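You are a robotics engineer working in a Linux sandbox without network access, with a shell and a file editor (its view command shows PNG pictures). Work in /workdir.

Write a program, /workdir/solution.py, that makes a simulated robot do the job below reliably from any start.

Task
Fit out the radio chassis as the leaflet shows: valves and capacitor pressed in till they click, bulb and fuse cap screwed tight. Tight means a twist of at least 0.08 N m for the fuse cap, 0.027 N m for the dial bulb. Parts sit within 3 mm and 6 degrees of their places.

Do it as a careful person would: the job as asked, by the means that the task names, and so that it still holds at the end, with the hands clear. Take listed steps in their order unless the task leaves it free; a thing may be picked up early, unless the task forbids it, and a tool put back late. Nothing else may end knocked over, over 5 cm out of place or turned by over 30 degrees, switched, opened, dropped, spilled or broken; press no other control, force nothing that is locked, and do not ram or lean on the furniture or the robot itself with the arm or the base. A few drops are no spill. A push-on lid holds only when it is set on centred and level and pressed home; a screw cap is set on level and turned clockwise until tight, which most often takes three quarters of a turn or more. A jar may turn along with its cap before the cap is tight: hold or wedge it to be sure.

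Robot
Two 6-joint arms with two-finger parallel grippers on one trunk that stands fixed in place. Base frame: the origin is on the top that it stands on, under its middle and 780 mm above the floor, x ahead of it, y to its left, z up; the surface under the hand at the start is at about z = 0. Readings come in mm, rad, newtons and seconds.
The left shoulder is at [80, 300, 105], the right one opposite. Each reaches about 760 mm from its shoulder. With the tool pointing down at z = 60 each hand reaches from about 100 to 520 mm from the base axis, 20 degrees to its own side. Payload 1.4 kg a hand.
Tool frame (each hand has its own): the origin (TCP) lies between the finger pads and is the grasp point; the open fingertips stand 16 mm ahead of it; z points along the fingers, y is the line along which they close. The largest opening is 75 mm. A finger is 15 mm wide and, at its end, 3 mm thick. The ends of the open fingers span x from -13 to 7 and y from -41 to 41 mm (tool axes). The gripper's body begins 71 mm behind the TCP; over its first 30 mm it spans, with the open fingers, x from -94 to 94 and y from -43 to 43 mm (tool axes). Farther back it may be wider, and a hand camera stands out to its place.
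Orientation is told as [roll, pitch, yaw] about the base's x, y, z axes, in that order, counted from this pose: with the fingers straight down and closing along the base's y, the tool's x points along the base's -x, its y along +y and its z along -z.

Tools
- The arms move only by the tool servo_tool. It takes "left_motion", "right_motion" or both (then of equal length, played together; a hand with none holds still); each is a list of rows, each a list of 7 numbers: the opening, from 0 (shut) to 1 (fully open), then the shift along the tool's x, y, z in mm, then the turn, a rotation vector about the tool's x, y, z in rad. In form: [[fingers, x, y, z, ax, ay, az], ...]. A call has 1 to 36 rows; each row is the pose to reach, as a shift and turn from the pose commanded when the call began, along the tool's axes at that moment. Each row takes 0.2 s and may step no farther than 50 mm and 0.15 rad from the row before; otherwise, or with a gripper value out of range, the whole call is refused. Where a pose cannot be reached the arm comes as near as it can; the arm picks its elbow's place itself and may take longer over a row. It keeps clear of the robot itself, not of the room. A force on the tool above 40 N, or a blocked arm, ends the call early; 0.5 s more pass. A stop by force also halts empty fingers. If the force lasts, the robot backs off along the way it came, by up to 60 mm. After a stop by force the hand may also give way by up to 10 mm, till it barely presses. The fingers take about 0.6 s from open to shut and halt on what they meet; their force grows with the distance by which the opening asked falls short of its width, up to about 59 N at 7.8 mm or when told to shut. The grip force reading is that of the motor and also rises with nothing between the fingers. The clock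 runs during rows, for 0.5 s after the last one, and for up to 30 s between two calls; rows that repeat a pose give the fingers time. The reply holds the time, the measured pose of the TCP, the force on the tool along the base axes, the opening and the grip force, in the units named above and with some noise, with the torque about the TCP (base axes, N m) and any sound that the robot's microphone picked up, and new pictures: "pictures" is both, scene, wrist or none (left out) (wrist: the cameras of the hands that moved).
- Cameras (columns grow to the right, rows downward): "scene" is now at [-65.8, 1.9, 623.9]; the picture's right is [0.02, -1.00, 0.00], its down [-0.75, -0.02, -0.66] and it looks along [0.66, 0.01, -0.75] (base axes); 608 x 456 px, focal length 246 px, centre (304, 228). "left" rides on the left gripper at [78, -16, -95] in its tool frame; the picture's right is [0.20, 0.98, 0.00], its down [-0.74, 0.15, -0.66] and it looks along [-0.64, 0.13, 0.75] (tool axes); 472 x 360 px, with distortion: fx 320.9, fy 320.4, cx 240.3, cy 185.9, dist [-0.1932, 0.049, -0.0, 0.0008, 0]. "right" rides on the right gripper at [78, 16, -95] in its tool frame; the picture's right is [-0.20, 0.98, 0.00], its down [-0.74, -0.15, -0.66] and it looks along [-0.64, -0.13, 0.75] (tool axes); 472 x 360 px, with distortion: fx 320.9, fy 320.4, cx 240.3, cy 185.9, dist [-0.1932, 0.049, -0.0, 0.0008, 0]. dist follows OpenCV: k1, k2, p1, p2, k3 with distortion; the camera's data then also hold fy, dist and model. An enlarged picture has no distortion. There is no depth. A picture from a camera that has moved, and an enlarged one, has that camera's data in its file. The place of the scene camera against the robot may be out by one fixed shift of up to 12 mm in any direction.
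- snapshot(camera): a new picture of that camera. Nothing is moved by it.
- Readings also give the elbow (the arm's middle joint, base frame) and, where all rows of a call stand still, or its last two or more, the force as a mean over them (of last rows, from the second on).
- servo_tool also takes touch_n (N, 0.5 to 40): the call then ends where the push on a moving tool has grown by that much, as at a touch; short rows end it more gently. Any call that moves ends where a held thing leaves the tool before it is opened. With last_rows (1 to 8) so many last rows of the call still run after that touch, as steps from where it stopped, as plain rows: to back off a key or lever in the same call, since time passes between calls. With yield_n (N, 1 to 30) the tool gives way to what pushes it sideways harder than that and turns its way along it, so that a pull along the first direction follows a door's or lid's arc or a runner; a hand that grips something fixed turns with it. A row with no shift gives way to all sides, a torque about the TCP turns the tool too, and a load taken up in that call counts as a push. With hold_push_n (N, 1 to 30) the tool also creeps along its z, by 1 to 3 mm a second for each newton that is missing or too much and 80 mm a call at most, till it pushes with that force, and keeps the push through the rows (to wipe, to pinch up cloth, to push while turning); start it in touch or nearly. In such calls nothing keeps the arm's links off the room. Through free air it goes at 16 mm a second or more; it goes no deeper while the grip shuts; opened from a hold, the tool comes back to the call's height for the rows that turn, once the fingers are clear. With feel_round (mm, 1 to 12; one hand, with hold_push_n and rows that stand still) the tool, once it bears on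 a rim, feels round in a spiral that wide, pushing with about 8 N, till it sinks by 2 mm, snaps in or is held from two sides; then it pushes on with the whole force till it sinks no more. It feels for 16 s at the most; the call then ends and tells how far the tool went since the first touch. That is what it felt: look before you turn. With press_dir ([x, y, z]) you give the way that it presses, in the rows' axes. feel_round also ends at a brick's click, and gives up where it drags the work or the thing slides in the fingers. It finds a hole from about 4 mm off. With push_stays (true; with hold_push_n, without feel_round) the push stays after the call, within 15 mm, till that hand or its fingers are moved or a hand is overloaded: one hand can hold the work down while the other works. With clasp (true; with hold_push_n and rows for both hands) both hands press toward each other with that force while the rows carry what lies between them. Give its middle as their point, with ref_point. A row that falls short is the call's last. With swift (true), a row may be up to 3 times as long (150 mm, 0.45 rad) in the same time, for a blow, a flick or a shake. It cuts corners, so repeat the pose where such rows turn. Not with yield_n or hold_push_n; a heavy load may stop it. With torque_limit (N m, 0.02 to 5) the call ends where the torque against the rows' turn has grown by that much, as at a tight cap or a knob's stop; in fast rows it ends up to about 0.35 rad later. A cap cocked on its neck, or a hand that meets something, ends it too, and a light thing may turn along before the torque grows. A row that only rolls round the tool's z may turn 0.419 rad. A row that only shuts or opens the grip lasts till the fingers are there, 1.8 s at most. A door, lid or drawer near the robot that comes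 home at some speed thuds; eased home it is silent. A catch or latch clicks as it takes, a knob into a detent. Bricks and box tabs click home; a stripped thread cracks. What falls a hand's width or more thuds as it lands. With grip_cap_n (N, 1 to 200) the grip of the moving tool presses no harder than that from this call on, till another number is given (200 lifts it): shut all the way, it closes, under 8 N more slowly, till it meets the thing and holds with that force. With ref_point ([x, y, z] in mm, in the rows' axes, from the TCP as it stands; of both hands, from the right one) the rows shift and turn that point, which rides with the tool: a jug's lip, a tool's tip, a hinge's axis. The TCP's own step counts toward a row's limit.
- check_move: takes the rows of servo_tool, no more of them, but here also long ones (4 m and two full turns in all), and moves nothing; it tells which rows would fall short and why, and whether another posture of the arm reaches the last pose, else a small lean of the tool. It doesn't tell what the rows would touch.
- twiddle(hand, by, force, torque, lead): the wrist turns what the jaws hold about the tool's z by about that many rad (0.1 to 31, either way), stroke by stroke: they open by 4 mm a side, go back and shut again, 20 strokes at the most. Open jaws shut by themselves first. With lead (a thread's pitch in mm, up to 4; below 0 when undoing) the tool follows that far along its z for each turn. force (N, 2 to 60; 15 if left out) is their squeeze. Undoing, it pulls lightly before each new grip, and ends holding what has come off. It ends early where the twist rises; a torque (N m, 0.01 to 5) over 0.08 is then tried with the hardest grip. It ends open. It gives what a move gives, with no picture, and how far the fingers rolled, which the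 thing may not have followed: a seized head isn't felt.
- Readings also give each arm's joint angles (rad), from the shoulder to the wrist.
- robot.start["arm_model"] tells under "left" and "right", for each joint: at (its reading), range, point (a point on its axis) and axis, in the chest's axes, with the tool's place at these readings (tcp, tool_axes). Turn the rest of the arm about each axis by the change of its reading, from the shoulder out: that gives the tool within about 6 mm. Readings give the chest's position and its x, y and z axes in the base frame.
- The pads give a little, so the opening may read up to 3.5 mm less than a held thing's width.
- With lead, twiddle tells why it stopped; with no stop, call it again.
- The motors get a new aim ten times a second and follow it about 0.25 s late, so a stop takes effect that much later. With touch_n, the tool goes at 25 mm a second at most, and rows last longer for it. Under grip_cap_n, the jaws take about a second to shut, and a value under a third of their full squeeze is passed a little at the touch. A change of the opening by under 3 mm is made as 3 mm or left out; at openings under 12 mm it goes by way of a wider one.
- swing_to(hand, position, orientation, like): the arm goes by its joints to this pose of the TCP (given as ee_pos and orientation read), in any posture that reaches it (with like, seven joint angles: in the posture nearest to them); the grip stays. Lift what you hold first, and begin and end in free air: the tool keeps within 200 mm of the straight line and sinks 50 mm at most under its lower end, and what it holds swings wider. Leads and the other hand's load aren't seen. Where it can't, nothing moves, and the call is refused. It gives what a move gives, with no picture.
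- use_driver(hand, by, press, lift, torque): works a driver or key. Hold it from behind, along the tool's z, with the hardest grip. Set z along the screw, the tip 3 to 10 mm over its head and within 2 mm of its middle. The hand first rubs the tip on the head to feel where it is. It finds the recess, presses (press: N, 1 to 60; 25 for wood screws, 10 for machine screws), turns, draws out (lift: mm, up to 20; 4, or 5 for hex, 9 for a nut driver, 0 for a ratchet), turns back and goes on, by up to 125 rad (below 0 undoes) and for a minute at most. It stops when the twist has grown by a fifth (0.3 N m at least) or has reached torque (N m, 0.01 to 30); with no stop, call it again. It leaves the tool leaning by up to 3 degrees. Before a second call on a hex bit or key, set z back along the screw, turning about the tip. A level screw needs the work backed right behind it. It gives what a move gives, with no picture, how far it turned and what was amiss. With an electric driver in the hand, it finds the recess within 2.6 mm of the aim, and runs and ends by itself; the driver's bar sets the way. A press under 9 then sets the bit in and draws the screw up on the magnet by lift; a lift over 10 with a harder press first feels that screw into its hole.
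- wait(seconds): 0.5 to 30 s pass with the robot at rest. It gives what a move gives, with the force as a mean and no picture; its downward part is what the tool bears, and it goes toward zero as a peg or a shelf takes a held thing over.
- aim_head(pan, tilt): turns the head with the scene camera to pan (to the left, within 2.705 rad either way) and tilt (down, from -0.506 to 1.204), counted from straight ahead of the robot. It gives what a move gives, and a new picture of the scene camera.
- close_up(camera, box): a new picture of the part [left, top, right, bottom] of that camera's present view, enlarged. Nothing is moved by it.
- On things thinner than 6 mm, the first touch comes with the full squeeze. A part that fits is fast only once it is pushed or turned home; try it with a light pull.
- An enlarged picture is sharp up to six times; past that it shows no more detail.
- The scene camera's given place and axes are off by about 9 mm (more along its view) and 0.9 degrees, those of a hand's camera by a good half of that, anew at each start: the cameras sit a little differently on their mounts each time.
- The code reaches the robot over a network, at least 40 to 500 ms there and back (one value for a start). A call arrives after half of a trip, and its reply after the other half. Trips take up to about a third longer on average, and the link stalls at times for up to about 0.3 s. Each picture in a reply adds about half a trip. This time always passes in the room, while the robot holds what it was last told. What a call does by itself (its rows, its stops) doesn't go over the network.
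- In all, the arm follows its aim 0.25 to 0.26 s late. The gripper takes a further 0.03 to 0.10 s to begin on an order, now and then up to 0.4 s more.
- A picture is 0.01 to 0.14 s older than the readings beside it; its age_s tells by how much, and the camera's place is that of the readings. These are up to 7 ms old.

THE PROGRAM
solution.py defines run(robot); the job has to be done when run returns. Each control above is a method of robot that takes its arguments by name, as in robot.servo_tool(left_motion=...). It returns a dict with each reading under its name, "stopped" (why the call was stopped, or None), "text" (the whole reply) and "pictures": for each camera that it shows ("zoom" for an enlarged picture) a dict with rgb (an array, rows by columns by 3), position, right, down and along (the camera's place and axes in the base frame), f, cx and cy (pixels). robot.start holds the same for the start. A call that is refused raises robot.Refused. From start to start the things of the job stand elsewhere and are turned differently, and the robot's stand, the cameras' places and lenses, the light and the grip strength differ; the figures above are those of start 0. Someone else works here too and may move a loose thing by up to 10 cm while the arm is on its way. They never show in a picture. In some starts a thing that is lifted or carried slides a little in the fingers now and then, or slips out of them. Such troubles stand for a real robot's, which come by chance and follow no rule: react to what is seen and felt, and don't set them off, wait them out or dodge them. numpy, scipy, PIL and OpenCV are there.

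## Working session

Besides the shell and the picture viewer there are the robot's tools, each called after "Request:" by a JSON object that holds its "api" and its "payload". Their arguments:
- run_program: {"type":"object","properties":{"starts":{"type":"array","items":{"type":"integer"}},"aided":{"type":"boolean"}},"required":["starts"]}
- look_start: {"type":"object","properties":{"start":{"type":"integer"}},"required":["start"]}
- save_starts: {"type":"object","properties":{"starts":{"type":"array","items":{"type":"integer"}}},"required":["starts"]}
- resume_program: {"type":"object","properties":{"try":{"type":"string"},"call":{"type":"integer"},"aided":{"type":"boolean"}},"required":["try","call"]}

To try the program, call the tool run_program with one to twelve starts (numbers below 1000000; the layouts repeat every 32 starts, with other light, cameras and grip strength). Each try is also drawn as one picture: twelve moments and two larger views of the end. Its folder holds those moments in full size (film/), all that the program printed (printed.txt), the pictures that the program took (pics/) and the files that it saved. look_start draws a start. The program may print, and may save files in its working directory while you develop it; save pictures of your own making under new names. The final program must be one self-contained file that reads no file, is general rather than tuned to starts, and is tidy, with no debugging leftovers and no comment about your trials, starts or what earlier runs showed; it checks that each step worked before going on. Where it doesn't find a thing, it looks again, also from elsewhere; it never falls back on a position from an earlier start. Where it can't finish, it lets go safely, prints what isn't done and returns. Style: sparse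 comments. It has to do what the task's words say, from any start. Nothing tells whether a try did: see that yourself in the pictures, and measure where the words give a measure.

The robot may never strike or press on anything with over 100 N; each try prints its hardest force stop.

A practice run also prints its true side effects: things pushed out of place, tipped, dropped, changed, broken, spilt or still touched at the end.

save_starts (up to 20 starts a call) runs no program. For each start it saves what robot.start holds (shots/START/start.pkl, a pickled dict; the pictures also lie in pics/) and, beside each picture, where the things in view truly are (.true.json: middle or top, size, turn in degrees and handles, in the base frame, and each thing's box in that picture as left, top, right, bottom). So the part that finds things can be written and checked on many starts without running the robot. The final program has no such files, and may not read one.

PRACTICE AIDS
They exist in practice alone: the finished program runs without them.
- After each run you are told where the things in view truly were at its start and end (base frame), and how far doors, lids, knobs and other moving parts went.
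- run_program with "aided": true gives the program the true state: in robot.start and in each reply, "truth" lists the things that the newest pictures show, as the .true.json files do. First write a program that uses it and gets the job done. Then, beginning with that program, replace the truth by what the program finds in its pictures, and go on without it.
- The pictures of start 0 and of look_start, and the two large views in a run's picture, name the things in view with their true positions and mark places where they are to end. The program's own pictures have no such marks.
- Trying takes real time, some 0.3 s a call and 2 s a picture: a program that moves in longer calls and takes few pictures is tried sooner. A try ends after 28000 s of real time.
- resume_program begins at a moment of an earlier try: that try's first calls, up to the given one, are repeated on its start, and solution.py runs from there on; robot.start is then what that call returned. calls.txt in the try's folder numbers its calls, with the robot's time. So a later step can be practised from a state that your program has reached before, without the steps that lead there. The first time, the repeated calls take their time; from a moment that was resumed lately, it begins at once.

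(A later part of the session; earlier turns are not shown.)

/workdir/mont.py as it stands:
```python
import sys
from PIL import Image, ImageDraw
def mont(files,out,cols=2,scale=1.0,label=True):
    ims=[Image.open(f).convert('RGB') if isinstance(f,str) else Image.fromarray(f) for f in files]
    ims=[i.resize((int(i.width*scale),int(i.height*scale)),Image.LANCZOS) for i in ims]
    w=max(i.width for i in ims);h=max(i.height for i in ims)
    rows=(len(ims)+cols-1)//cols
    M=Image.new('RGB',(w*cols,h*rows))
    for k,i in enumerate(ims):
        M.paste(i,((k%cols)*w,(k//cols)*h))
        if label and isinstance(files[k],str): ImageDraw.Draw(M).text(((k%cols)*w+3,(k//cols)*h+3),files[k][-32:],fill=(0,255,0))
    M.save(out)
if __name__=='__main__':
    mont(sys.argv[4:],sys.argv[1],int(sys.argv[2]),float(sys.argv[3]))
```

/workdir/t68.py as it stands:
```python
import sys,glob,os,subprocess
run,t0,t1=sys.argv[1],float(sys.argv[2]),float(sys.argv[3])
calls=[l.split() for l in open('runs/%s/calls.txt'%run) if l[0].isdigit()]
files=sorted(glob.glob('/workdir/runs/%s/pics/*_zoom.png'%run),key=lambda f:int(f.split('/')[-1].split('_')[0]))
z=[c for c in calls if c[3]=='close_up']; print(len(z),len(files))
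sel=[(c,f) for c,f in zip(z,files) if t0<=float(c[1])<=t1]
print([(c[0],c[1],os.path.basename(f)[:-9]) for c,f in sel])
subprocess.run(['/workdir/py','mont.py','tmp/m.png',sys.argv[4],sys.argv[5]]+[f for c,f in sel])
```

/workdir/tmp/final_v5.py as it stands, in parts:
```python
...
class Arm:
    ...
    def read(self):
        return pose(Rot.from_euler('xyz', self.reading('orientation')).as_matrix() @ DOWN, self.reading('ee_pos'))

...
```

View /workdir/tmp/m.png

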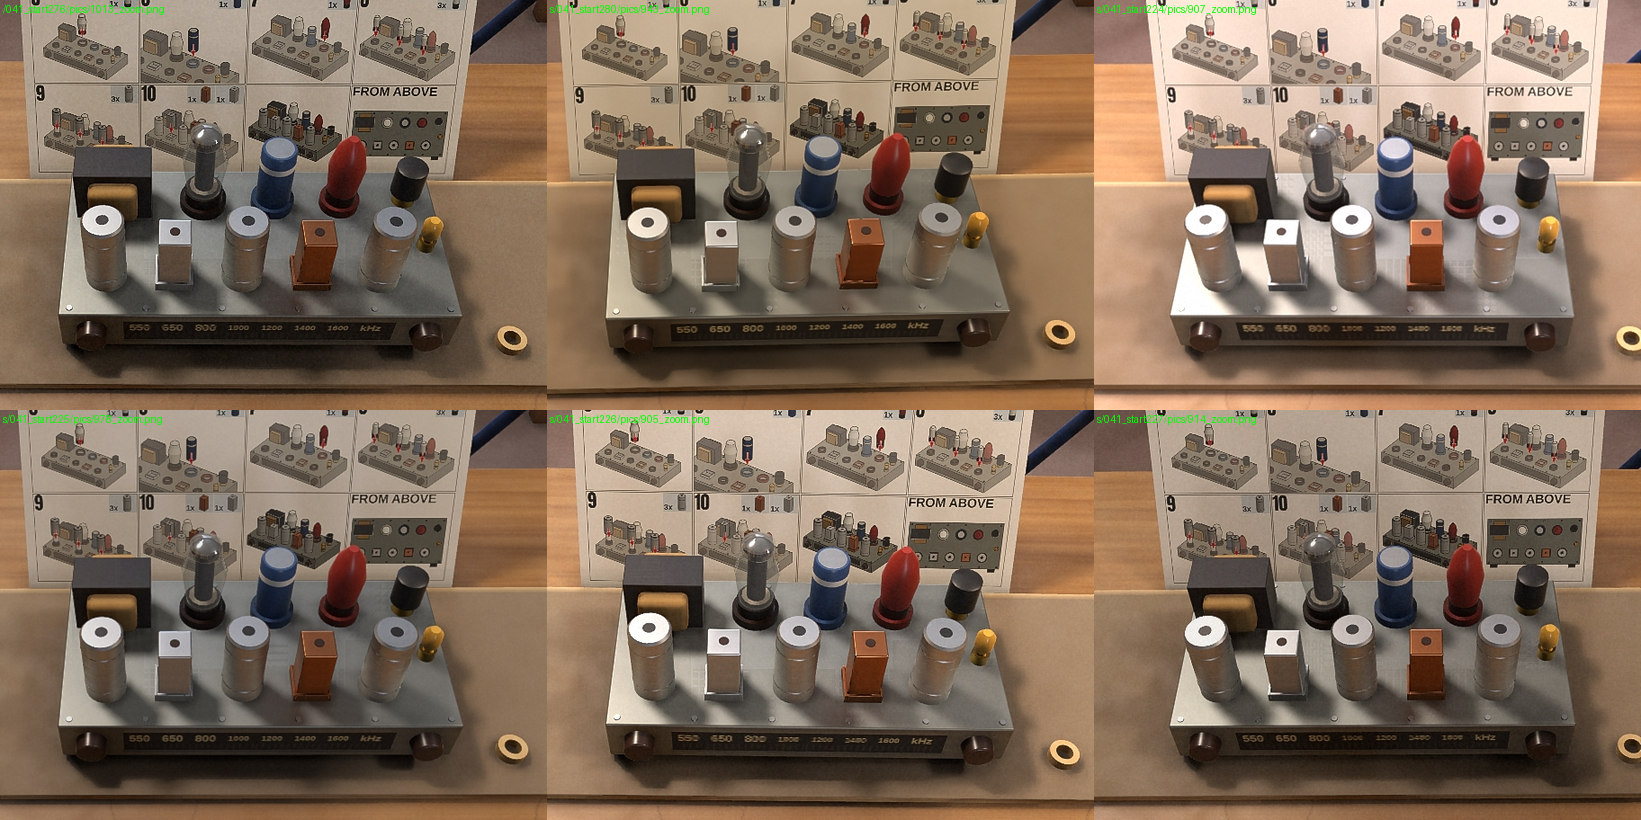

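Request:
{"api": "run_program", "payload": {"starts": [228,229,230,231]}}

```text
start 228: the program ran to its end; ended at 1624 s after 911 calls; force stops 0; side effects: none; picture: runs/042_start228/film.png
truly, at the start (base frame, mm): radio chassis middle [384.0, -80.0, 59.0], turned -90.0 degrees; screening can middle [390.0, 135.0, 44.0], turned -90.0 degrees; screening can middle [426.0, 291.0, 44.0], turned -146.0 degrees; screening can middle [360.0, -290.0, 44.0], turned 10.0 degrees; silver coil middle [372.0, 324.0, 28.0], turned 115.0 degrees; copper coil middle [218.0, -377.0, 28.0], turned -49.0 degrees; fuse cartridge middle [297.0, -289.0, 27.0], turned 116.0 degrees; small valve middle [253.0, 115.0, 15.0], turned -172.0 degrees; small valve middle [257.0, 252.0, 16.0], turned 142.0 degrees; small valve middle [281.0, 344.0, 11.0], turned -180.0 degrees; large valve middle [463.0, 115.0, 28.0], turned -77.0 degrees; red valve middle [465.0, -295.0, 49.0], turned -90.0 degrees; blue capacitor middle [475.0, -376.0, 24.0], turned 134.0 degrees; radio board middle [390.0, -80.0, 9.0], turned -90.0 degrees; rechargeable battery middle [300.0, -540.0, 25.0], turned -71.0 degrees; radio leaflet middle [605.0, -80.0, 133.0], turned -90.0 degrees
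truly, at the end (base frame, mm): radio chassis middle [383.0, -80.0, 59.0], turned -90.0 degrees; screening can middle [350.0, -178.0, 92.0], turned -102.0 degrees; screening can middle [351.0, 46.0, 92.0], turned 177.0 degrees; screening can middle [350.0, -66.0, 92.0], turned 46.0 degrees; silver coil middle [350.0, -11.0, 85.0], turned 90.0 degrees; copper coil middle [350.0, -123.0, 85.0], turned 0.0 degrees; large valve middle [430.0, -37.0, 103.0], turned -21.0 degrees; red valve middle [430.0, -157.0, 97.0], turned -78.0 degrees; blue capacitor middle [430.0, -98.0, 91.0], turned -161.0 degrees; fuse cap middle [434.0, -215.0, 84.0], turned 122.0 degrees; dial bulb middle [381.0, -225.0, 74.0], turned 146.0 degrees; rechargeable battery middle [300.0, -540.0, 25.0], turned -71.0 degrees; battery middle [240.0, -540.0, 25.0], turned -48.0 degrees; rechargeable battery middle [300.0, -585.0, 25.0], turned -180.0 degrees; battery middle [240.0, -585.0, 25.0], turned 161.0 degrees; battery middle [300.0, -630.0, 25.0], turned -157.0 degrees
truly, parts that move: number wheel turns from 0 (shut) to 270 (open) degrees: 0 at the start, 0 to 0 on the way, 0 at the end; coin counter switch slides from 0 (shut) to 25 (open) mm: 0 at the start, 0 to 0 on the way, 0 at the end
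Setback with the screening can: a part has popped out of its socket
All 14 parts are fitted.

start 229: the program ran to its end; ended at 1432 s after 857 calls; force stops 0; side effects: none; picture: runs/042_start229/film.png
truly, at the start (base frame, mm): radio chassis middle [384.0, 20.0, 59.0], turned -90.0 degrees; screening can middle [390.0, 235.0, 44.0], turned -90.0 degrees; screening can middle [393.0, 428.0, 35.0], turned -179.0 degrees; screening can middle [390.0, -195.0, 44.0], turned -90.0 degrees; silver coil middle [220.0, 364.0, 28.0], turned 94.0 degrees; copper coil middle [427.0, -266.0, 37.0], turned -159.0 degrees; fuse cartridge middle [257.0, -165.0, 6.0], turned -89.0 degrees; small valve middle [229.0, 61.0, 11.0], turned -159.0 degrees; small valve middle [444.0, 351.0, 20.0], turned 103.0 degrees; small valve middle [278.0, 267.0, 20.0], turned 1.0 degrees; large valve middle [465.0, 235.0, 55.0], turned -90.0 degrees; red valve middle [465.0, -195.0, 49.0], turned -90.0 degrees; blue capacitor middle [339.0, -215.0, 24.0], turned 116.0 degrees; fuse cap middle [295.0, -326.0, 24.0], turned 35.0 degrees; dial bulb middle [529.0, -241.0, 8.0], turned -99.0 degrees; rechargeable battery middle [300.0, -440.0, 25.0], turned -71.0 degrees
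truly, at the end (base frame, mm): radio chassis middle [384.0, 20.0, 59.0], turned -90.0 degrees; screening can middle [351.0, 145.0, 92.0], turned -111.0 degrees; screening can middle [350.0, 34.0, 92.0], turned 121.0 degrees; screening can middle [350.0, -79.0, 92.0], turned -72.0 degrees; silver coil middle [350.0, 89.0, 85.0], turned 0.0 degrees; copper coil middle [350.0, -23.0, 85.0], turned -180.0 degrees; small valve middle [350.0, 145.0, 88.0], turned 84.0 degrees; large valve middle [430.0, 63.0, 103.0], turned -111.0 degrees; red valve middle [430.0, -57.0, 97.0], turned -96.0 degrees; blue capacitor middle [430.0, 2.0, 91.0], turned 32.0 degrees; fuse cap middle [435.0, -115.0, 84.0], turned 80.0 degrees; dial bulb middle [382.0, -125.0, 74.0], turned 146.0 degrees; rechargeable battery middle [300.0, -440.0, 25.0], turned -71.0 degrees; battery middle [240.0, -440.0, 25.0], turned -48.0 degrees; rechargeable battery middle [300.0, -485.0, 25.0], turned -180.0 degrees; battery middle [240.0, -485.0, 25.0], turned 161.0 degrees
truly, parts that move: number wheel turns from 0 (shut) to 270 (open) degrees: 0 at the start, 0 to 0 on the way, 0 at the end; coin counter switch slides from 0 (shut) to 25 (open) mm: 0 at the start, 0 to 0 on the way, 0 at the end
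All 14 parts are fitted.

start 230: the program ran to its end; ended at 1880 s after 920 calls; force stops 0; side effects: none; picture: runs/042_start230/film.png
truly, at the start (base frame, mm): radio chassis middle [384.0, 20.0, 59.0], turned -90.0 degrees; screening can middle [390.0, 235.0, 44.0], turned -90.0 degrees; screening can middle [439.0, 392.0, 44.0], turned 41.0 degrees; screening can middle [390.0, -195.0, 44.0], turned -90.0 degrees; silver coil middle [390.0, 441.0, 13.0], turned -20.0 degrees; copper coil middle [486.0, -282.0, 37.0], turned 143.0 degrees; fuse cartridge middle [315.0, -195.0, 27.0], turned -90.0 degrees; small valve middle [258.0, 174.0, 16.0], turned 142.0 degrees; small valve middle [352.0, 432.0, 11.0], turned -158.0 degrees; small valve middle [228.0, 388.0, 11.0], turned 65.0 degrees; large valve middle [465.0, 235.0, 55.0], turned -90.0 degrees; red valve middle [447.0, -178.0, 24.0], turned 105.0 degrees; blue capacitor middle [490.0, -230.0, 24.0], turned 104.0 degrees; fuse cap middle [356.0, -350.0, 24.0], turned 42.0 degrees; dial bulb middle [468.0, -346.0, 17.0], turned 111.0 degrees; rechargeable battery middle [300.0, -440.0, 25.0], turned -71.0 degrees
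truly, at the end (base frame, mm): radio chassis middle [384.0, 20.0, 59.0], turned -90.0 degrees; screening can middle [351.0, 32.0, 92.0], turned -125.0 degrees; screening can middle [351.0, 145.0, 92.0], turned -3.0 degrees; screening can middle [351.0, -80.0, 92.0], turned -60.0 degrees; silver coil middle [351.0, 89.0, 85.0], turned 90.0 degrees; copper coil middle [351.0, -23.0, 85.0], turned -180.0 degrees; small valve middle [350.0, -79.0, 88.0], turned -29.0 degrees; large valve middle [430.0, 63.0, 103.0], turned -115.0 degrees; red valve middle [430.0, -57.0, 97.0], turned -42.0 degrees; blue capacitor middle [430.0, 2.0, 91.0], turned -41.0 degrees; fuse cap middle [435.0, -115.0, 84.0], turned 78.0 degrees; dial bulb middle [382.0, -125.0, 74.0], turned -130.0 degrees; battery middle [240.0, -440.0, 25.0], turned -48.0 degrees; rechargeable battery middle [300.0, -440.0, 25.0], turned -71.0 degrees; battery middle [240.0, -485.0, 25.0], turned 161.0 degrees; rechargeable battery middle [300.0, -485.0, 25.0], turned -180.0 degrees
truly, parts that move: number wheel turns from 0 (shut) to 270 (open) degrees: 0 at the start, 0 to 0 on the way, 0 at the end; coin counter switch slides from 0 (shut) to 25 (open) mm: 0 at the start, 0 to 0 on the way, 0 at the end
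Setback with the small valve: the small valve had to be set down at a slant
All 14 parts are fitted.

start 231: the program ran to its end; ended at 1407 s after 860 calls; force stops 0; side effects: none; picture: runs/042_start231/film.png
truly, at the start (base frame, mm): radio chassis middle [384.0, 20.0, 59.0], turned -90.0 degrees; screening can middle [374.0, 237.0, 44.0], turned 145.0 degrees; screening can middle [350.0, -195.0, 44.0], turned 105.0 degrees; silver coil middle [548.0, 345.0, 13.0], turned -134.0 degrees; copper coil middle [462.0, -386.0, 28.0], turned 78.0 degrees; fuse cartridge middle [292.0, -178.0, 27.0], turned -6.0 degrees; small valve middle [246.0, 136.0, 11.0], turned -159.0 degrees; small valve middle [327.0, 420.0, 11.0], turned 72.0 degrees; small valve middle [487.0, 452.0, 11.0], turned 72.0 degrees; large valve middle [465.0, 235.0, 55.0], turned -90.0 degrees; red valve middle [412.0, -194.0, 24.0], turned 160.0 degrees; blue capacitor middle [499.0, -303.0, 24.0], turned 108.0 degrees; fuse cap middle [353.0, -325.0, 24.0], turned 3.0 degrees; dial bulb middle [262.0, -382.0, 8.0], turned -113.0 degrees; rechargeable battery middle [300.0, -440.0, 25.0], turned -71.0 degrees; number wheel middle [505.0, -470.0, 52.0], turned to 0.0 degrees (shut 0.0, open 270.0)
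truly, at the end (base frame, mm): radio chassis middle [384.0, 20.0, 59.0], turned -90.0 degrees; screening can middle [351.0, 145.0, 92.0], turned 129.0 degrees; screening can middle [351.0, 33.0, 92.0], turned 5.0 degrees; screening can middle [350.0, -79.0, 92.0], turned 109.0 degrees; silver coil middle [351.0, 89.0, 85.0], turned 0.0 degrees; copper coil middle [351.0, -23.0, 85.0], turned 90.0 degrees; small valve middle [351.0, 145.0, 88.0], turned 136.0 degrees; small valve middle [351.0, 33.0, 88.0], turned 77.0 degrees; large valve middle [431.0, 63.0, 103.0], turned -116.0 degrees; red valve middle [430.0, -57.0, 97.0], turned -156.0 degrees; blue capacitor middle [431.0, 2.0, 91.0], turned 59.0 degrees; fuse cap middle [435.0, -115.0, 84.0], turned 48.0 degrees; dial bulb middle [382.0, -125.0, 74.0], turned -173.0 degrees; rechargeable battery middle [300.0, -440.0, 25.0], turned -71.0 degrees; battery middle [240.0, -440.0, 25.0], turned -48.0 degrees; rechargeable battery middle [300.0, -485.0, 25.0], turned -180.0 degrees
truly, parts that move: number wheel turns from 0 (shut) to 270 (open) degrees: 0 at the start, 0 to 0 on the way, 0 at the end; coin counter switch slides from 0 (shut) to 25 (open) mm: 0 at the start, 0 to 0 on the way, 0 at the end
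All 14 parts are fitted.
```

```bash
cd /workdir; cmp solution.py tmp/final_v5.py && echo same; ./py mont.py tmp/m.png 2 1.0 $(for s in 228 229 230 231; do d=/workdir/runs/042_start$s/pics; echo $d/$(ls $d | grep zoom.png | sort -n | tail -1); done); cp tmp/m.png tmp/ends.png; awk '{d=$2-p; if (d>15) print $0, d; p=$2}' runs/042_start228/calls.txt; tail -2 runs/042_start228/calls.txt
```

```text
same
85 176.1 s close_up 30.2
794 1456.4 s close_up 30.2
910 1623.2 s close_up
911 1623.8 s close_up
```

View /workdir/tmp/ends.png

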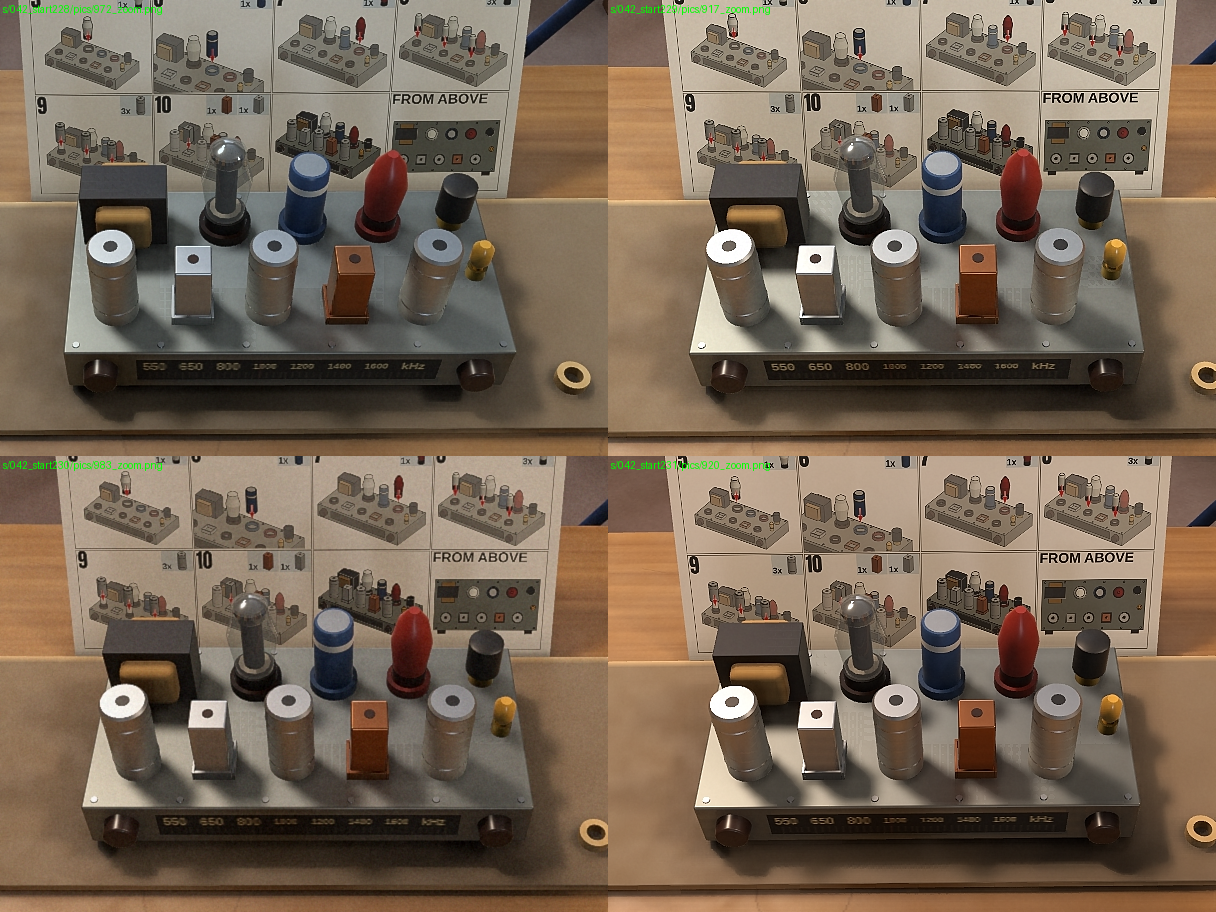

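```bash
cd /workdir && ./py t68.py 042_start228 1300 1362 6 0.5 && cp tmp/m.png tmp/m1.png; ./py t68.py 042_start228 1450 1560 7 0.45 && cp tmp/m.png tmp/m2.png
```

```text
335 335
[('722', '1301.9', '779'), ('723', '1302.1', '780'), ('724', '1302.9', '781'), ('727', '1309.4', '784'), ('732', '1316.4', '789'), ('734', '1320.8', '791'), ('735', '1321.3', '792'), ('736', '1321.5', '793'), ('739', '1325.7', '797'), ('740', '1325.9', '798'), ('746', '1341.6', '804'), ('748', '1343.1', '806'), ('755', '1356.3', '813'), ('756', '1356.5', '814'), ('758', '1360.5', '816')]
335 335
[('794', '1456.4', '853'), ('795', '1456.6', '854'), ('797', '1460.3', '856'), ('802', '1468.8', '861'), ('803', '1469.0', '862'), ('810', '1481.4', '870'), ('811', '1481.6', '871'), ('813', '1485.2', '873'), ('814', '1485.4', '874'), ('815', '1486.2', '875'), ('817', '1491.6', '877'), ('822', '1498.9', '882'), ('824', '1503.3', '884'), ('825', '1503.8', '885'), ('826', '1504.0', '886'), ('829', '1508.3', '889'), ('830', '1508.5', '890'), ('834', '1518.1', '894'), ('835', '1518.3', '895'), ('837', '1522.4', '897'), ('838', '1522.7', '898'), ('842', '1529.3', '902'), ('843', '1529.5', '903'), ('845', '1533.1', '905'), ('846', '1533.3', '906'), ('847', '1534.0', '907'), ('849', '1537.2', '909'), ('854', '1543.9', '914'), ('856', '1547.5', '916'), ('857', '1547.9', '917'), ('858', '1548.1', '918'), ('860', '1550.4', '920'), ('861', '1550.6', '921')]
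```

View /workdir/tmp/m1.png

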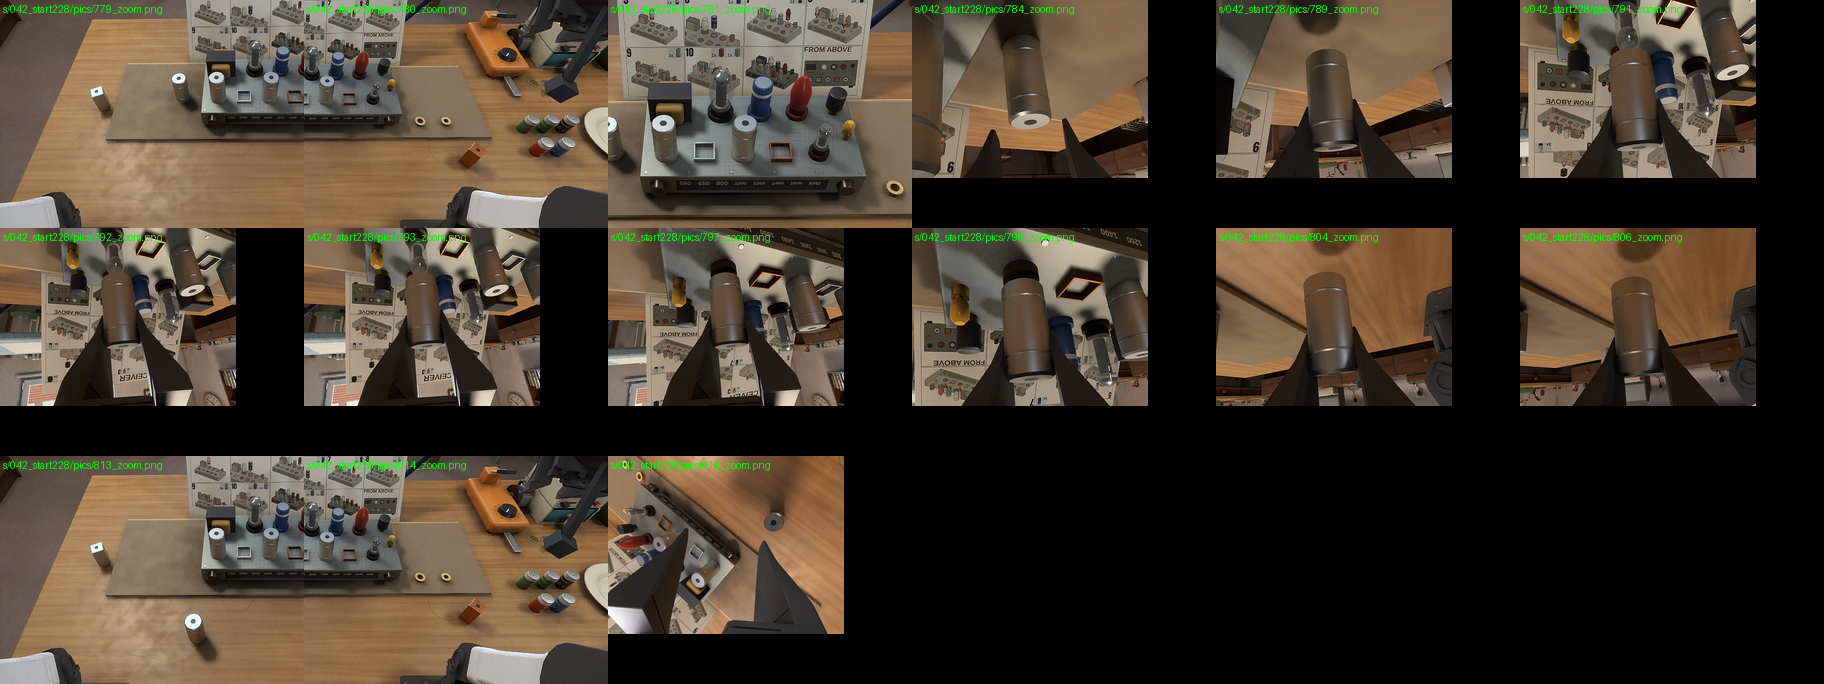

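View /workdir/tmp/m2.png

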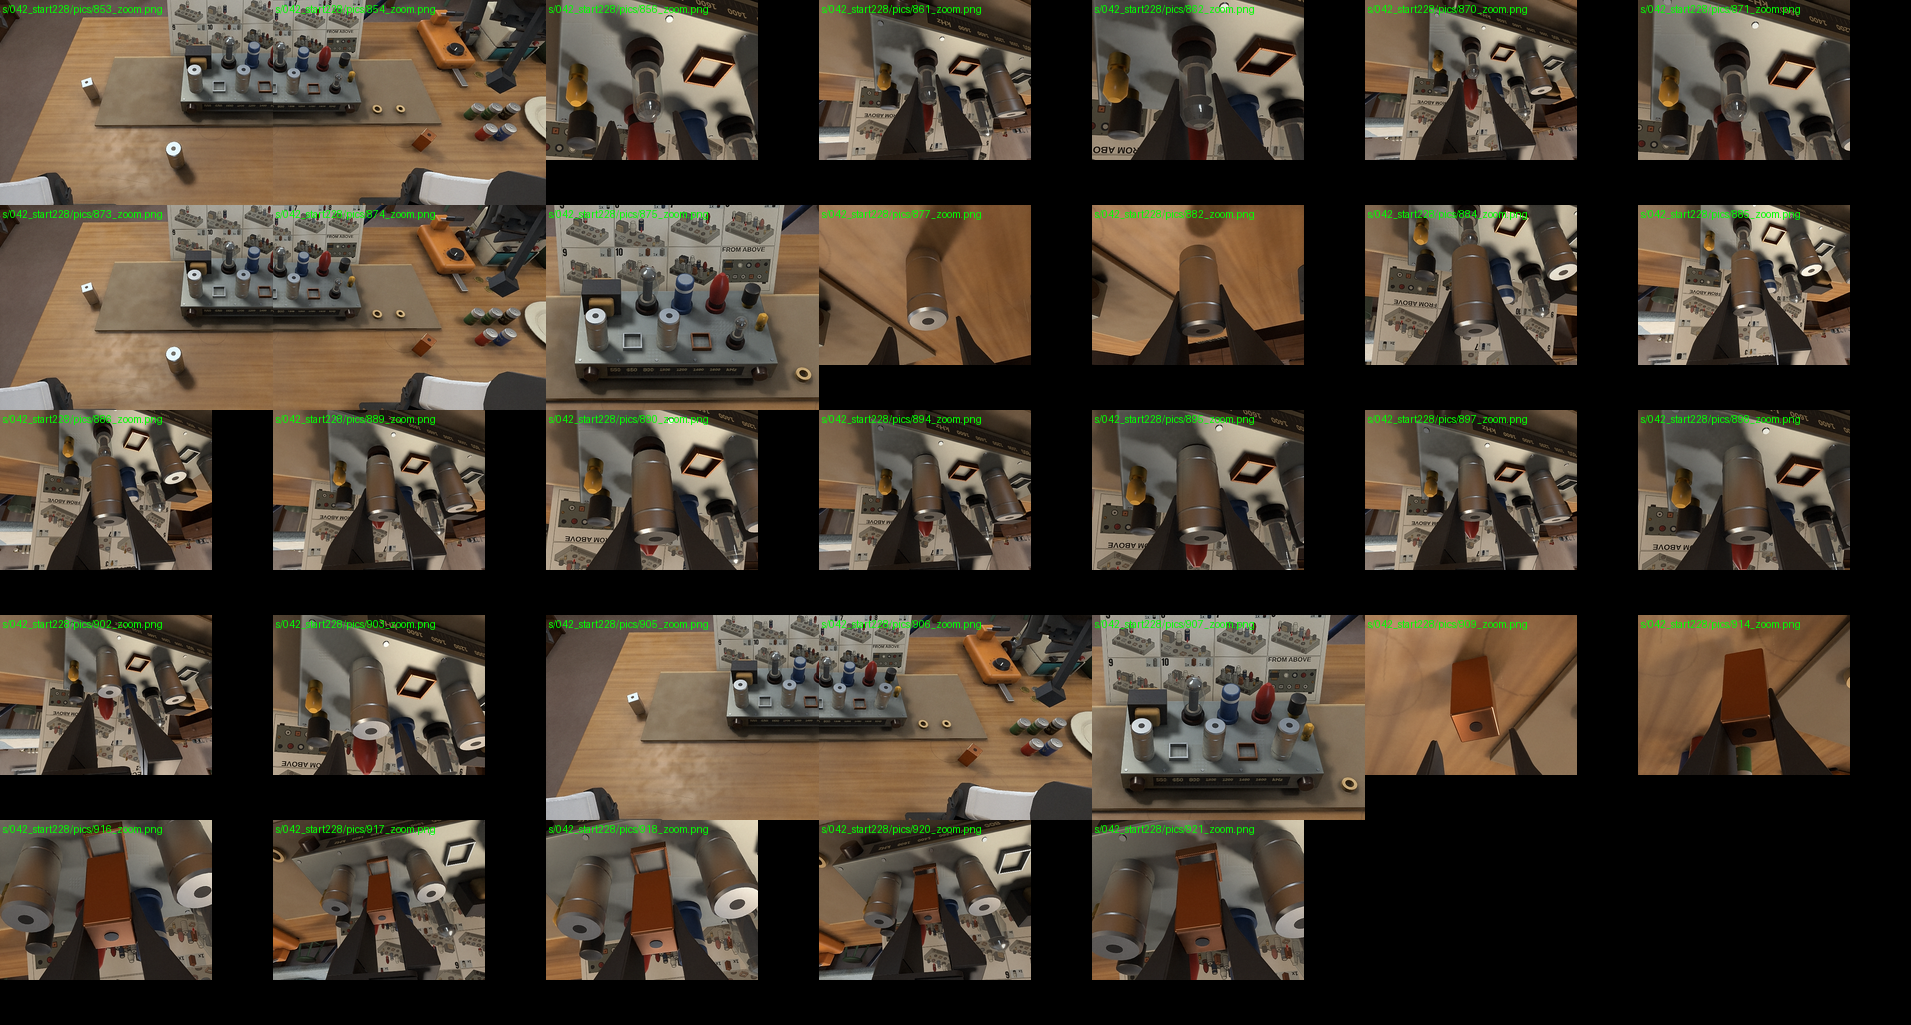

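```bash
cd /workdir && sed -n '738,757p;794,817p' runs/042_start228/calls.txt | tr '\n' ';'
```

```text
738 1325.5 s servo_tool;739 1325.7 s close_up;740 1325.9 s close_up;741 1327.3 s servo_tool;742 1328.2 s servo_tool;743 1335.3 s servo_tool;744 1337.3 s servo_tool;745 1341.4 s servo_tool;746 1341.6 s close_up;747 1342.9 s servo_tool;748 1343.1 s close_up;749 1344.5 s servo_tool;750 1346.1 s servo_tool;751 1347.8 s servo_tool;752 1349.3 s servo_tool;753 1351.6 s servo_tool;754 1356.2 s servo_tool;755 1356.3 s close_up;756 1356.5 s close_up;757 1360.3 s servo_tool;794 1456.4 s close_up;795 1456.6 s close_up;796 1460.2 s servo_tool;797 1460.3 s close_up;798 1462.5 s servo_tool;799 1464.1 s servo_tool;800 1465.2 s servo_tool;801 1468.6 s servo_tool;802 1468.8 s close_up;803 1469.0 s close_up;804 1471.5 s servo_tool;805 1473.3 s servo_tool;806 1475.2 s servo_tool;807 1477.5 s servo_tool;808 1478.9 s servo_tool;809 1481.2 s servo_tool;810 1481.4 s close_up;811 1481.6 s close_up;812 1485.0 s servo_tool;813 1485.2 s close_up;814 1485.4 s close_up;815 1486.2 s close_up;816 1491.5 s servo_tool;817 1491.6 s close_up;
```

```bash
cd /workdir && cat > solution.py <<'EOF'
import numpy as np
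from scipy.spatial.transform import Rotation as Rot
def run(robot):
    r = robot.start
    heard = lambda r: [l for l in r['text'].splitlines() if l.startswith('heard')]
    hand = 'left' if r['left_opening'] < 26 else 'right'
    print(hand, 'last press:', heard(r), r[hand + '_contact_force'], r[hand + '_opening'])
    R = Rot.from_euler('xyz', r[hand + '_orientation']).as_matrix() @ np.diag([-1, 1, -1])
    up = R.T @ [0, 0, 1]
    for k in range(14):
        r = robot.servo_tool(**{hand + '_motion': [[0.0] + [float(v) for v in s * up] + [0, 0, 0] for s in (2.5, 5, 5)]})
        print(k, r[hand + '_ee_pos'][2], r[hand + '_contact_force'][2], heard(r))
        if heard(r):
            break
EOF
```

```text
(no output)
```

```bash
cd /workdir && wc -l solution.py tmp/final_v5.py && tail -n 60 solution.py && ls
```

```text
    14 solution.py
  2204 tmp/final_v5.py
  2218 total
import numpy as np
from scipy.spatial.transform import Rotation as Rot
def run(robot):
    r = robot.start
    heard = lambda r: [l for l in r['text'].splitlines() if l.startswith('heard')]
    hand = 'left' if r['left_opening'] < 26 else 'right'
    print(hand, 'last press:', heard(r), r[hand + '_contact_force'], r[hand + '_opening'])
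    R = Rot.from_euler('xyz', r[hand + '_orientation']).as_matrix() @ np.diag([-1, 1, -1])
    up = R.T @ [0, 0, 1]
    for k in range(14):
        r = robot.servo_tool(**{hand + '_motion': [[0.0] + [float(v) for v in s * up] + [0, 0, 0] for s in (2.5, 5, 5)]})
        print(k, r[hand + '_ee_pos'][2], r[hand + '_contact_force'][2], heard(r))
        if heard(r):
            break
__pycache__
build.sh
build_dev.sh
cal2.py
cal3.py
cal_chassis.py
cal_coil.py
cal_dome.py
cal_dome2.py
cal_dome3.py
cal_fing.py
cal_fing2.py
cal_fing3.py
cal_parts.py
cal_parts2.py
chs.py
data.py
devb
dump.py
e1.py
e10.py
e11.py
e12.py
e13.py
e2.py
e3.py
e4.py
e5.py
e6.py
e7.py
e8.py
e9.py
ed1.py
ed2.py
ed3.py
ed4.py
ed5.py
ed6.py
ed7.py
exp1.py
exp10.py
exp11.py
exp12.py
exp13.py
exp14.py
exp15.py
exp16.py
exp2.py
exp3.py
exp4.py
exp5.py
exp6.py
exp7.py
exp8.py
exp9.py
exp_b.py
exp_base.py
f.sh
final.py
layouts.py
lib.py
lib_old.py
mont.py
n.sh
pics
py
pyd
recs.py
runs
shots
show_parts.py
solution.py
src
src_old
src_v10
src_v11
src_v12
src_v13
src_v14
src_v15
src_v16
src_v2
src_v3
src_v4
src_v5
src_v6
src_v7
src_v8
src_v9
st.py
start0
sub.py
sv.py
t1.py
t10.py
t11.py
t12.py
t12b.py
t13.py
t14.py
t15.py
t16.py
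t17.py
t18.py
t19.py
t2.py
t20.py
t21.py
t22.py
t23.py
t24.py
t25.py
t26.py
t27.py
t28.py
t29.py
t3.py
t30.py
t31.py
t32.py
t33.py
t34.py
t35.py
t36.py
t37.py
t38.py
t39.py
t4.py
t40.py
t41.py
t42.py
t43.py
t44.py
t45.py
t46.py
t47.py
t48.py
t49.py
t5.py
t50.py
t51.py
t52.py
t53.py
t54.py
t55.py
t56.py
t57.py
t58.py
t59.py
t6.py
t60.py
t61.py
t62.py
t63.py
t64.py
t65.py
t66.py
t67.py
t68.py
t69.py
t7.py
t70.py
t71.py
t8.py
t9.py
t_chassis.py
t_col.py
t_find.py
t_gt.py
t_land.py
t_plan.py
t_survey.py
tmp
tools.py
v.py
```

Request:
{"api": "resume_program", "payload": {"try": "042_start228", "call": 806}}

```text
start 228: the program ran to its end; ended at 1480 s after 4 calls; force stops 0; side effects: rad valve0 is still touched; picture: runs/043_start228/film.png
truly, at the start (base frame, mm): radio chassis middle [384.0, -80.0, 59.0], turned -90.0 degrees; screening can middle [390.0, 135.0, 44.0], turned -90.0 degrees; screening can middle [426.0, 291.0, 44.0], turned -146.0 degrees; screening can middle [360.0, -290.0, 44.0], turned 10.0 degrees; silver coil middle [372.0, 324.0, 28.0], turned 115.0 degrees; copper coil middle [218.0, -377.0, 28.0], turned -49.0 degrees; fuse cartridge middle [297.0, -289.0, 27.0], turned 116.0 degrees; small valve middle [253.0, 115.0, 15.0], turned -172.0 degrees; small valve middle [257.0, 252.0, 16.0], turned 142.0 degrees; small valve middle [281.0, 344.0, 11.0], turned -180.0 degrees; large valve middle [463.0, 115.0, 28.0], turned -77.0 degrees; red valve middle [465.0, -295.0, 49.0], turned -90.0 degrees; blue capacitor middle [475.0, -376.0, 24.0], turned 134.0 degrees; radio board middle [390.0, -80.0, 9.0], turned -90.0 degrees; rechargeable battery middle [300.0, -540.0, 25.0], turned -71.0 degrees; radio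 leaflet middle [605.0, -80.0, 133.0], turned -90.0 degrees
truly, at the end (base frame, mm): radio chassis middle [383.0, -80.0, 59.0], turned -90.0 degrees; screening can middle [185.0, 86.0, 35.0], turned -60.0 degrees; screening can middle [351.0, 46.0, 92.0], turned 177.0 degrees; screening can middle [350.0, -66.0, 92.0], turned 46.0 degrees; silver coil middle [372.0, 324.0, 28.0], turned 115.0 degrees; copper coil middle [218.0, -377.0, 28.0], turned -49.0 degrees; small valve middle [350.0, -178.0, 90.0], turned 129.0 degrees; large valve middle [430.0, -37.0, 103.0], turned -21.0 degrees; red valve middle [430.0, -157.0, 97.0], turned -78.0 degrees; blue capacitor middle [430.0, -98.0, 91.0], turned -161.0 degrees; fuse cap middle [434.0, -215.0, 84.0], turned 122.0 degrees; dial bulb middle [381.0, -225.0, 74.0], turned 146.0 degrees; radio board middle [390.0, -80.0, 9.0], turned -90.0 degrees; radio leaflet middle [605.0, -80.0, 133.0], turned -90.0 degrees; rechargeable battery middle [300.0, -540.0, 25.0], turned -71.0 degrees
truly, parts that move: number wheel turns from 0 (shut) to 270 (open) degrees: 0 at the start, 0 to 0 on the way, 0 at the end; embosser lever turns from 0 (shut) to 35 (open) degrees: -0 at the start, -0 to -0 on the way, -0 at the end
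right last press: [] [-5.0, -5.3, 29.9] 19.8
0 105.0 19.6 []
1 108.6 12.4 []
2 109.2 0.2 []
3 112.5 -1.6 ['heard: pop']
```

```bash
cd /workdir && cp tmp/final_v5.py solution.py && cmp tmp/final_v5.py solution.py && echo restored && python3 -c "
import ast,sys
s=open('solution.py').read(); t=ast.parse(s)
print('lines',s.count('\n'),'has run:',any(isinstance(n,ast.FunctionDef) and n.name=='run' for n in t.body))
" && grep -nE "^(import|from) " solution.py; echo ---; grep -nE "open\(|imwrite|imread|pickle|np\.load|np\.save|truth|\.save\(" solution.py; echo ---; grep -n "#" solution.py | head -40; echo ---; ls runs/042_start228 | head; md5sum solution.py runs/042_start228/solution.py runs/041_start276/solution.py 2>/dev/null; tail -n 40 solution.py
```

```text
restored
lines 2204 has run: True
2:import cv2
3:import numpy as np
4:from scipy import ndimage
5:from scipy.optimize import milp
6:from scipy.spatial import ConvexHull
7:from scipy.spatial.transform import Rotation as Rot
---
---
24:# ---------------------------------------------------------------- geometry
163:# ---------------------------------------------------------------- pictures
383:# ---------------------------------------------------------------- the kit, in the chassis frame (mm)
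387:# x, y, outer radius, inner radius, height
449:# ranges of brightness, warmth and redness against the board
534:# ---------------------------------------------------------------- the hand, in the tool frame
567:# the wrist and its motor, in the frame of the wrist's yaw joint
582:# ---------------------------------------------------------------- the arms
587:# shift and turn of the foot, joint offsets, give per N m, shift and turn of the camera
860:        # the robot keeps clear of itself by its readings, with a wide berth for the fingers
883:# ---------------------------------------------------------------- planning
1148:# ---------------------------------------------------------------- fitting what is known to pictures
1236:# ---------------------------------------------------------------- finding the parts
1328:            # upright sides mirror the table
1441:    # chance matches come more easily to a free pose and to a single view
1535:        # what is low on the board is shadow
1548:# ---------------------------------------------------------------- the robot at its table
1550:# x, y, z, azimuth, lean and roll of the left tool for looks at the chassis
1554:# spots of the table's left half, each with the side from which the hand's camera looks at it
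1726:# ---------------------------------------------------------------- the job
1732:# the foot's height when set on the thread and when tight, and the squeeze and twist to screw with
1735:# how a part may sit in the fingers, and how it may slide there, in the tool's axes
1737:# how a part may stand in its socket, and how it may be off when sunk too little or when knocked
---
calls.txt
film
film.png
pics
printed.txt
solution.py
d9e1b9efe5e67d7b1992aa64f25f30cd  solution.py
d9e1b9efe5e67d7b1992aa64f25f30cd  runs/042_start228/solution.py
d9e1b9efe5e67d7b1992aa64f25f30cd  runs/041_start276/solution.py
        (arm, tools), (squeeze, twist) = self.sweep(part, seat), THREADS[kind][2:]
        self.park(self.arms[arm.side > 0])
        arm.grip = (width + 9) / FULL
        self.go(arm, tools[0] @ shift([0, 0, -35]))
        self.sight(arm, kind.frame(part.T, 15), True)
        arm.glide(tools[0], step=8)
        turned, stops, height = 0.0, 0, seat.offset(part.T)[2]
        while stops < 2 and turned < 28:
            lower = shift(-min(PITCH * turned / (2 * np.pi), height - seat.home) * UP)
            part.T = lower @ seat.at(height)
            arm.glide(lower @ tools[0])
            arm.open_to(0, 1, grip_cap_n=squeeze)
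            if abs(arm.opening - width + 1) > 3:
                break
            T = arm.T
            turns = [seat.at(-min(k, 3)) @ about(2, -np.radians(5 * k)) @ inv(seat.T) @ T for k in range(1, len(tools))]
            stopped = arm.trace(T, turns, torque_limit=twist)['stopped']
            angle = -twist_of(arm.T @ inv(T))[5]
            turned += max(angle, 0.2)
            stops = 0 if 'torque' not in (stopped or '') else stops + 1 if angle < 0.45 else 1
            arm.open_to(width + 9, 1)
            arm.follow(arm.joints_for(lower @ tools[np.clip(round(np.degrees(angle) / 5), 0, len(tools) - 1)::-1]), step=20)
        self.withdraw(arm, width + 9, part)
        self.examine(arm, part, seat)
        return stops == 2 and seat.holds(part.T)


def run(robot):
    job = Job(robot)
    try:
        job.set_up()
        job.fit_out()
    except job.setbacks as trouble:
        print('Giving up: %s' % trouble)
    finally:
        job.stand_down()
        for seat in job.undone():
            print('Not done: %s into the socket "%s"' % (seat.kind.name, seat.name))
    if not job.undone():
        print('All %d parts are fitted.' % len(job.seats))
```

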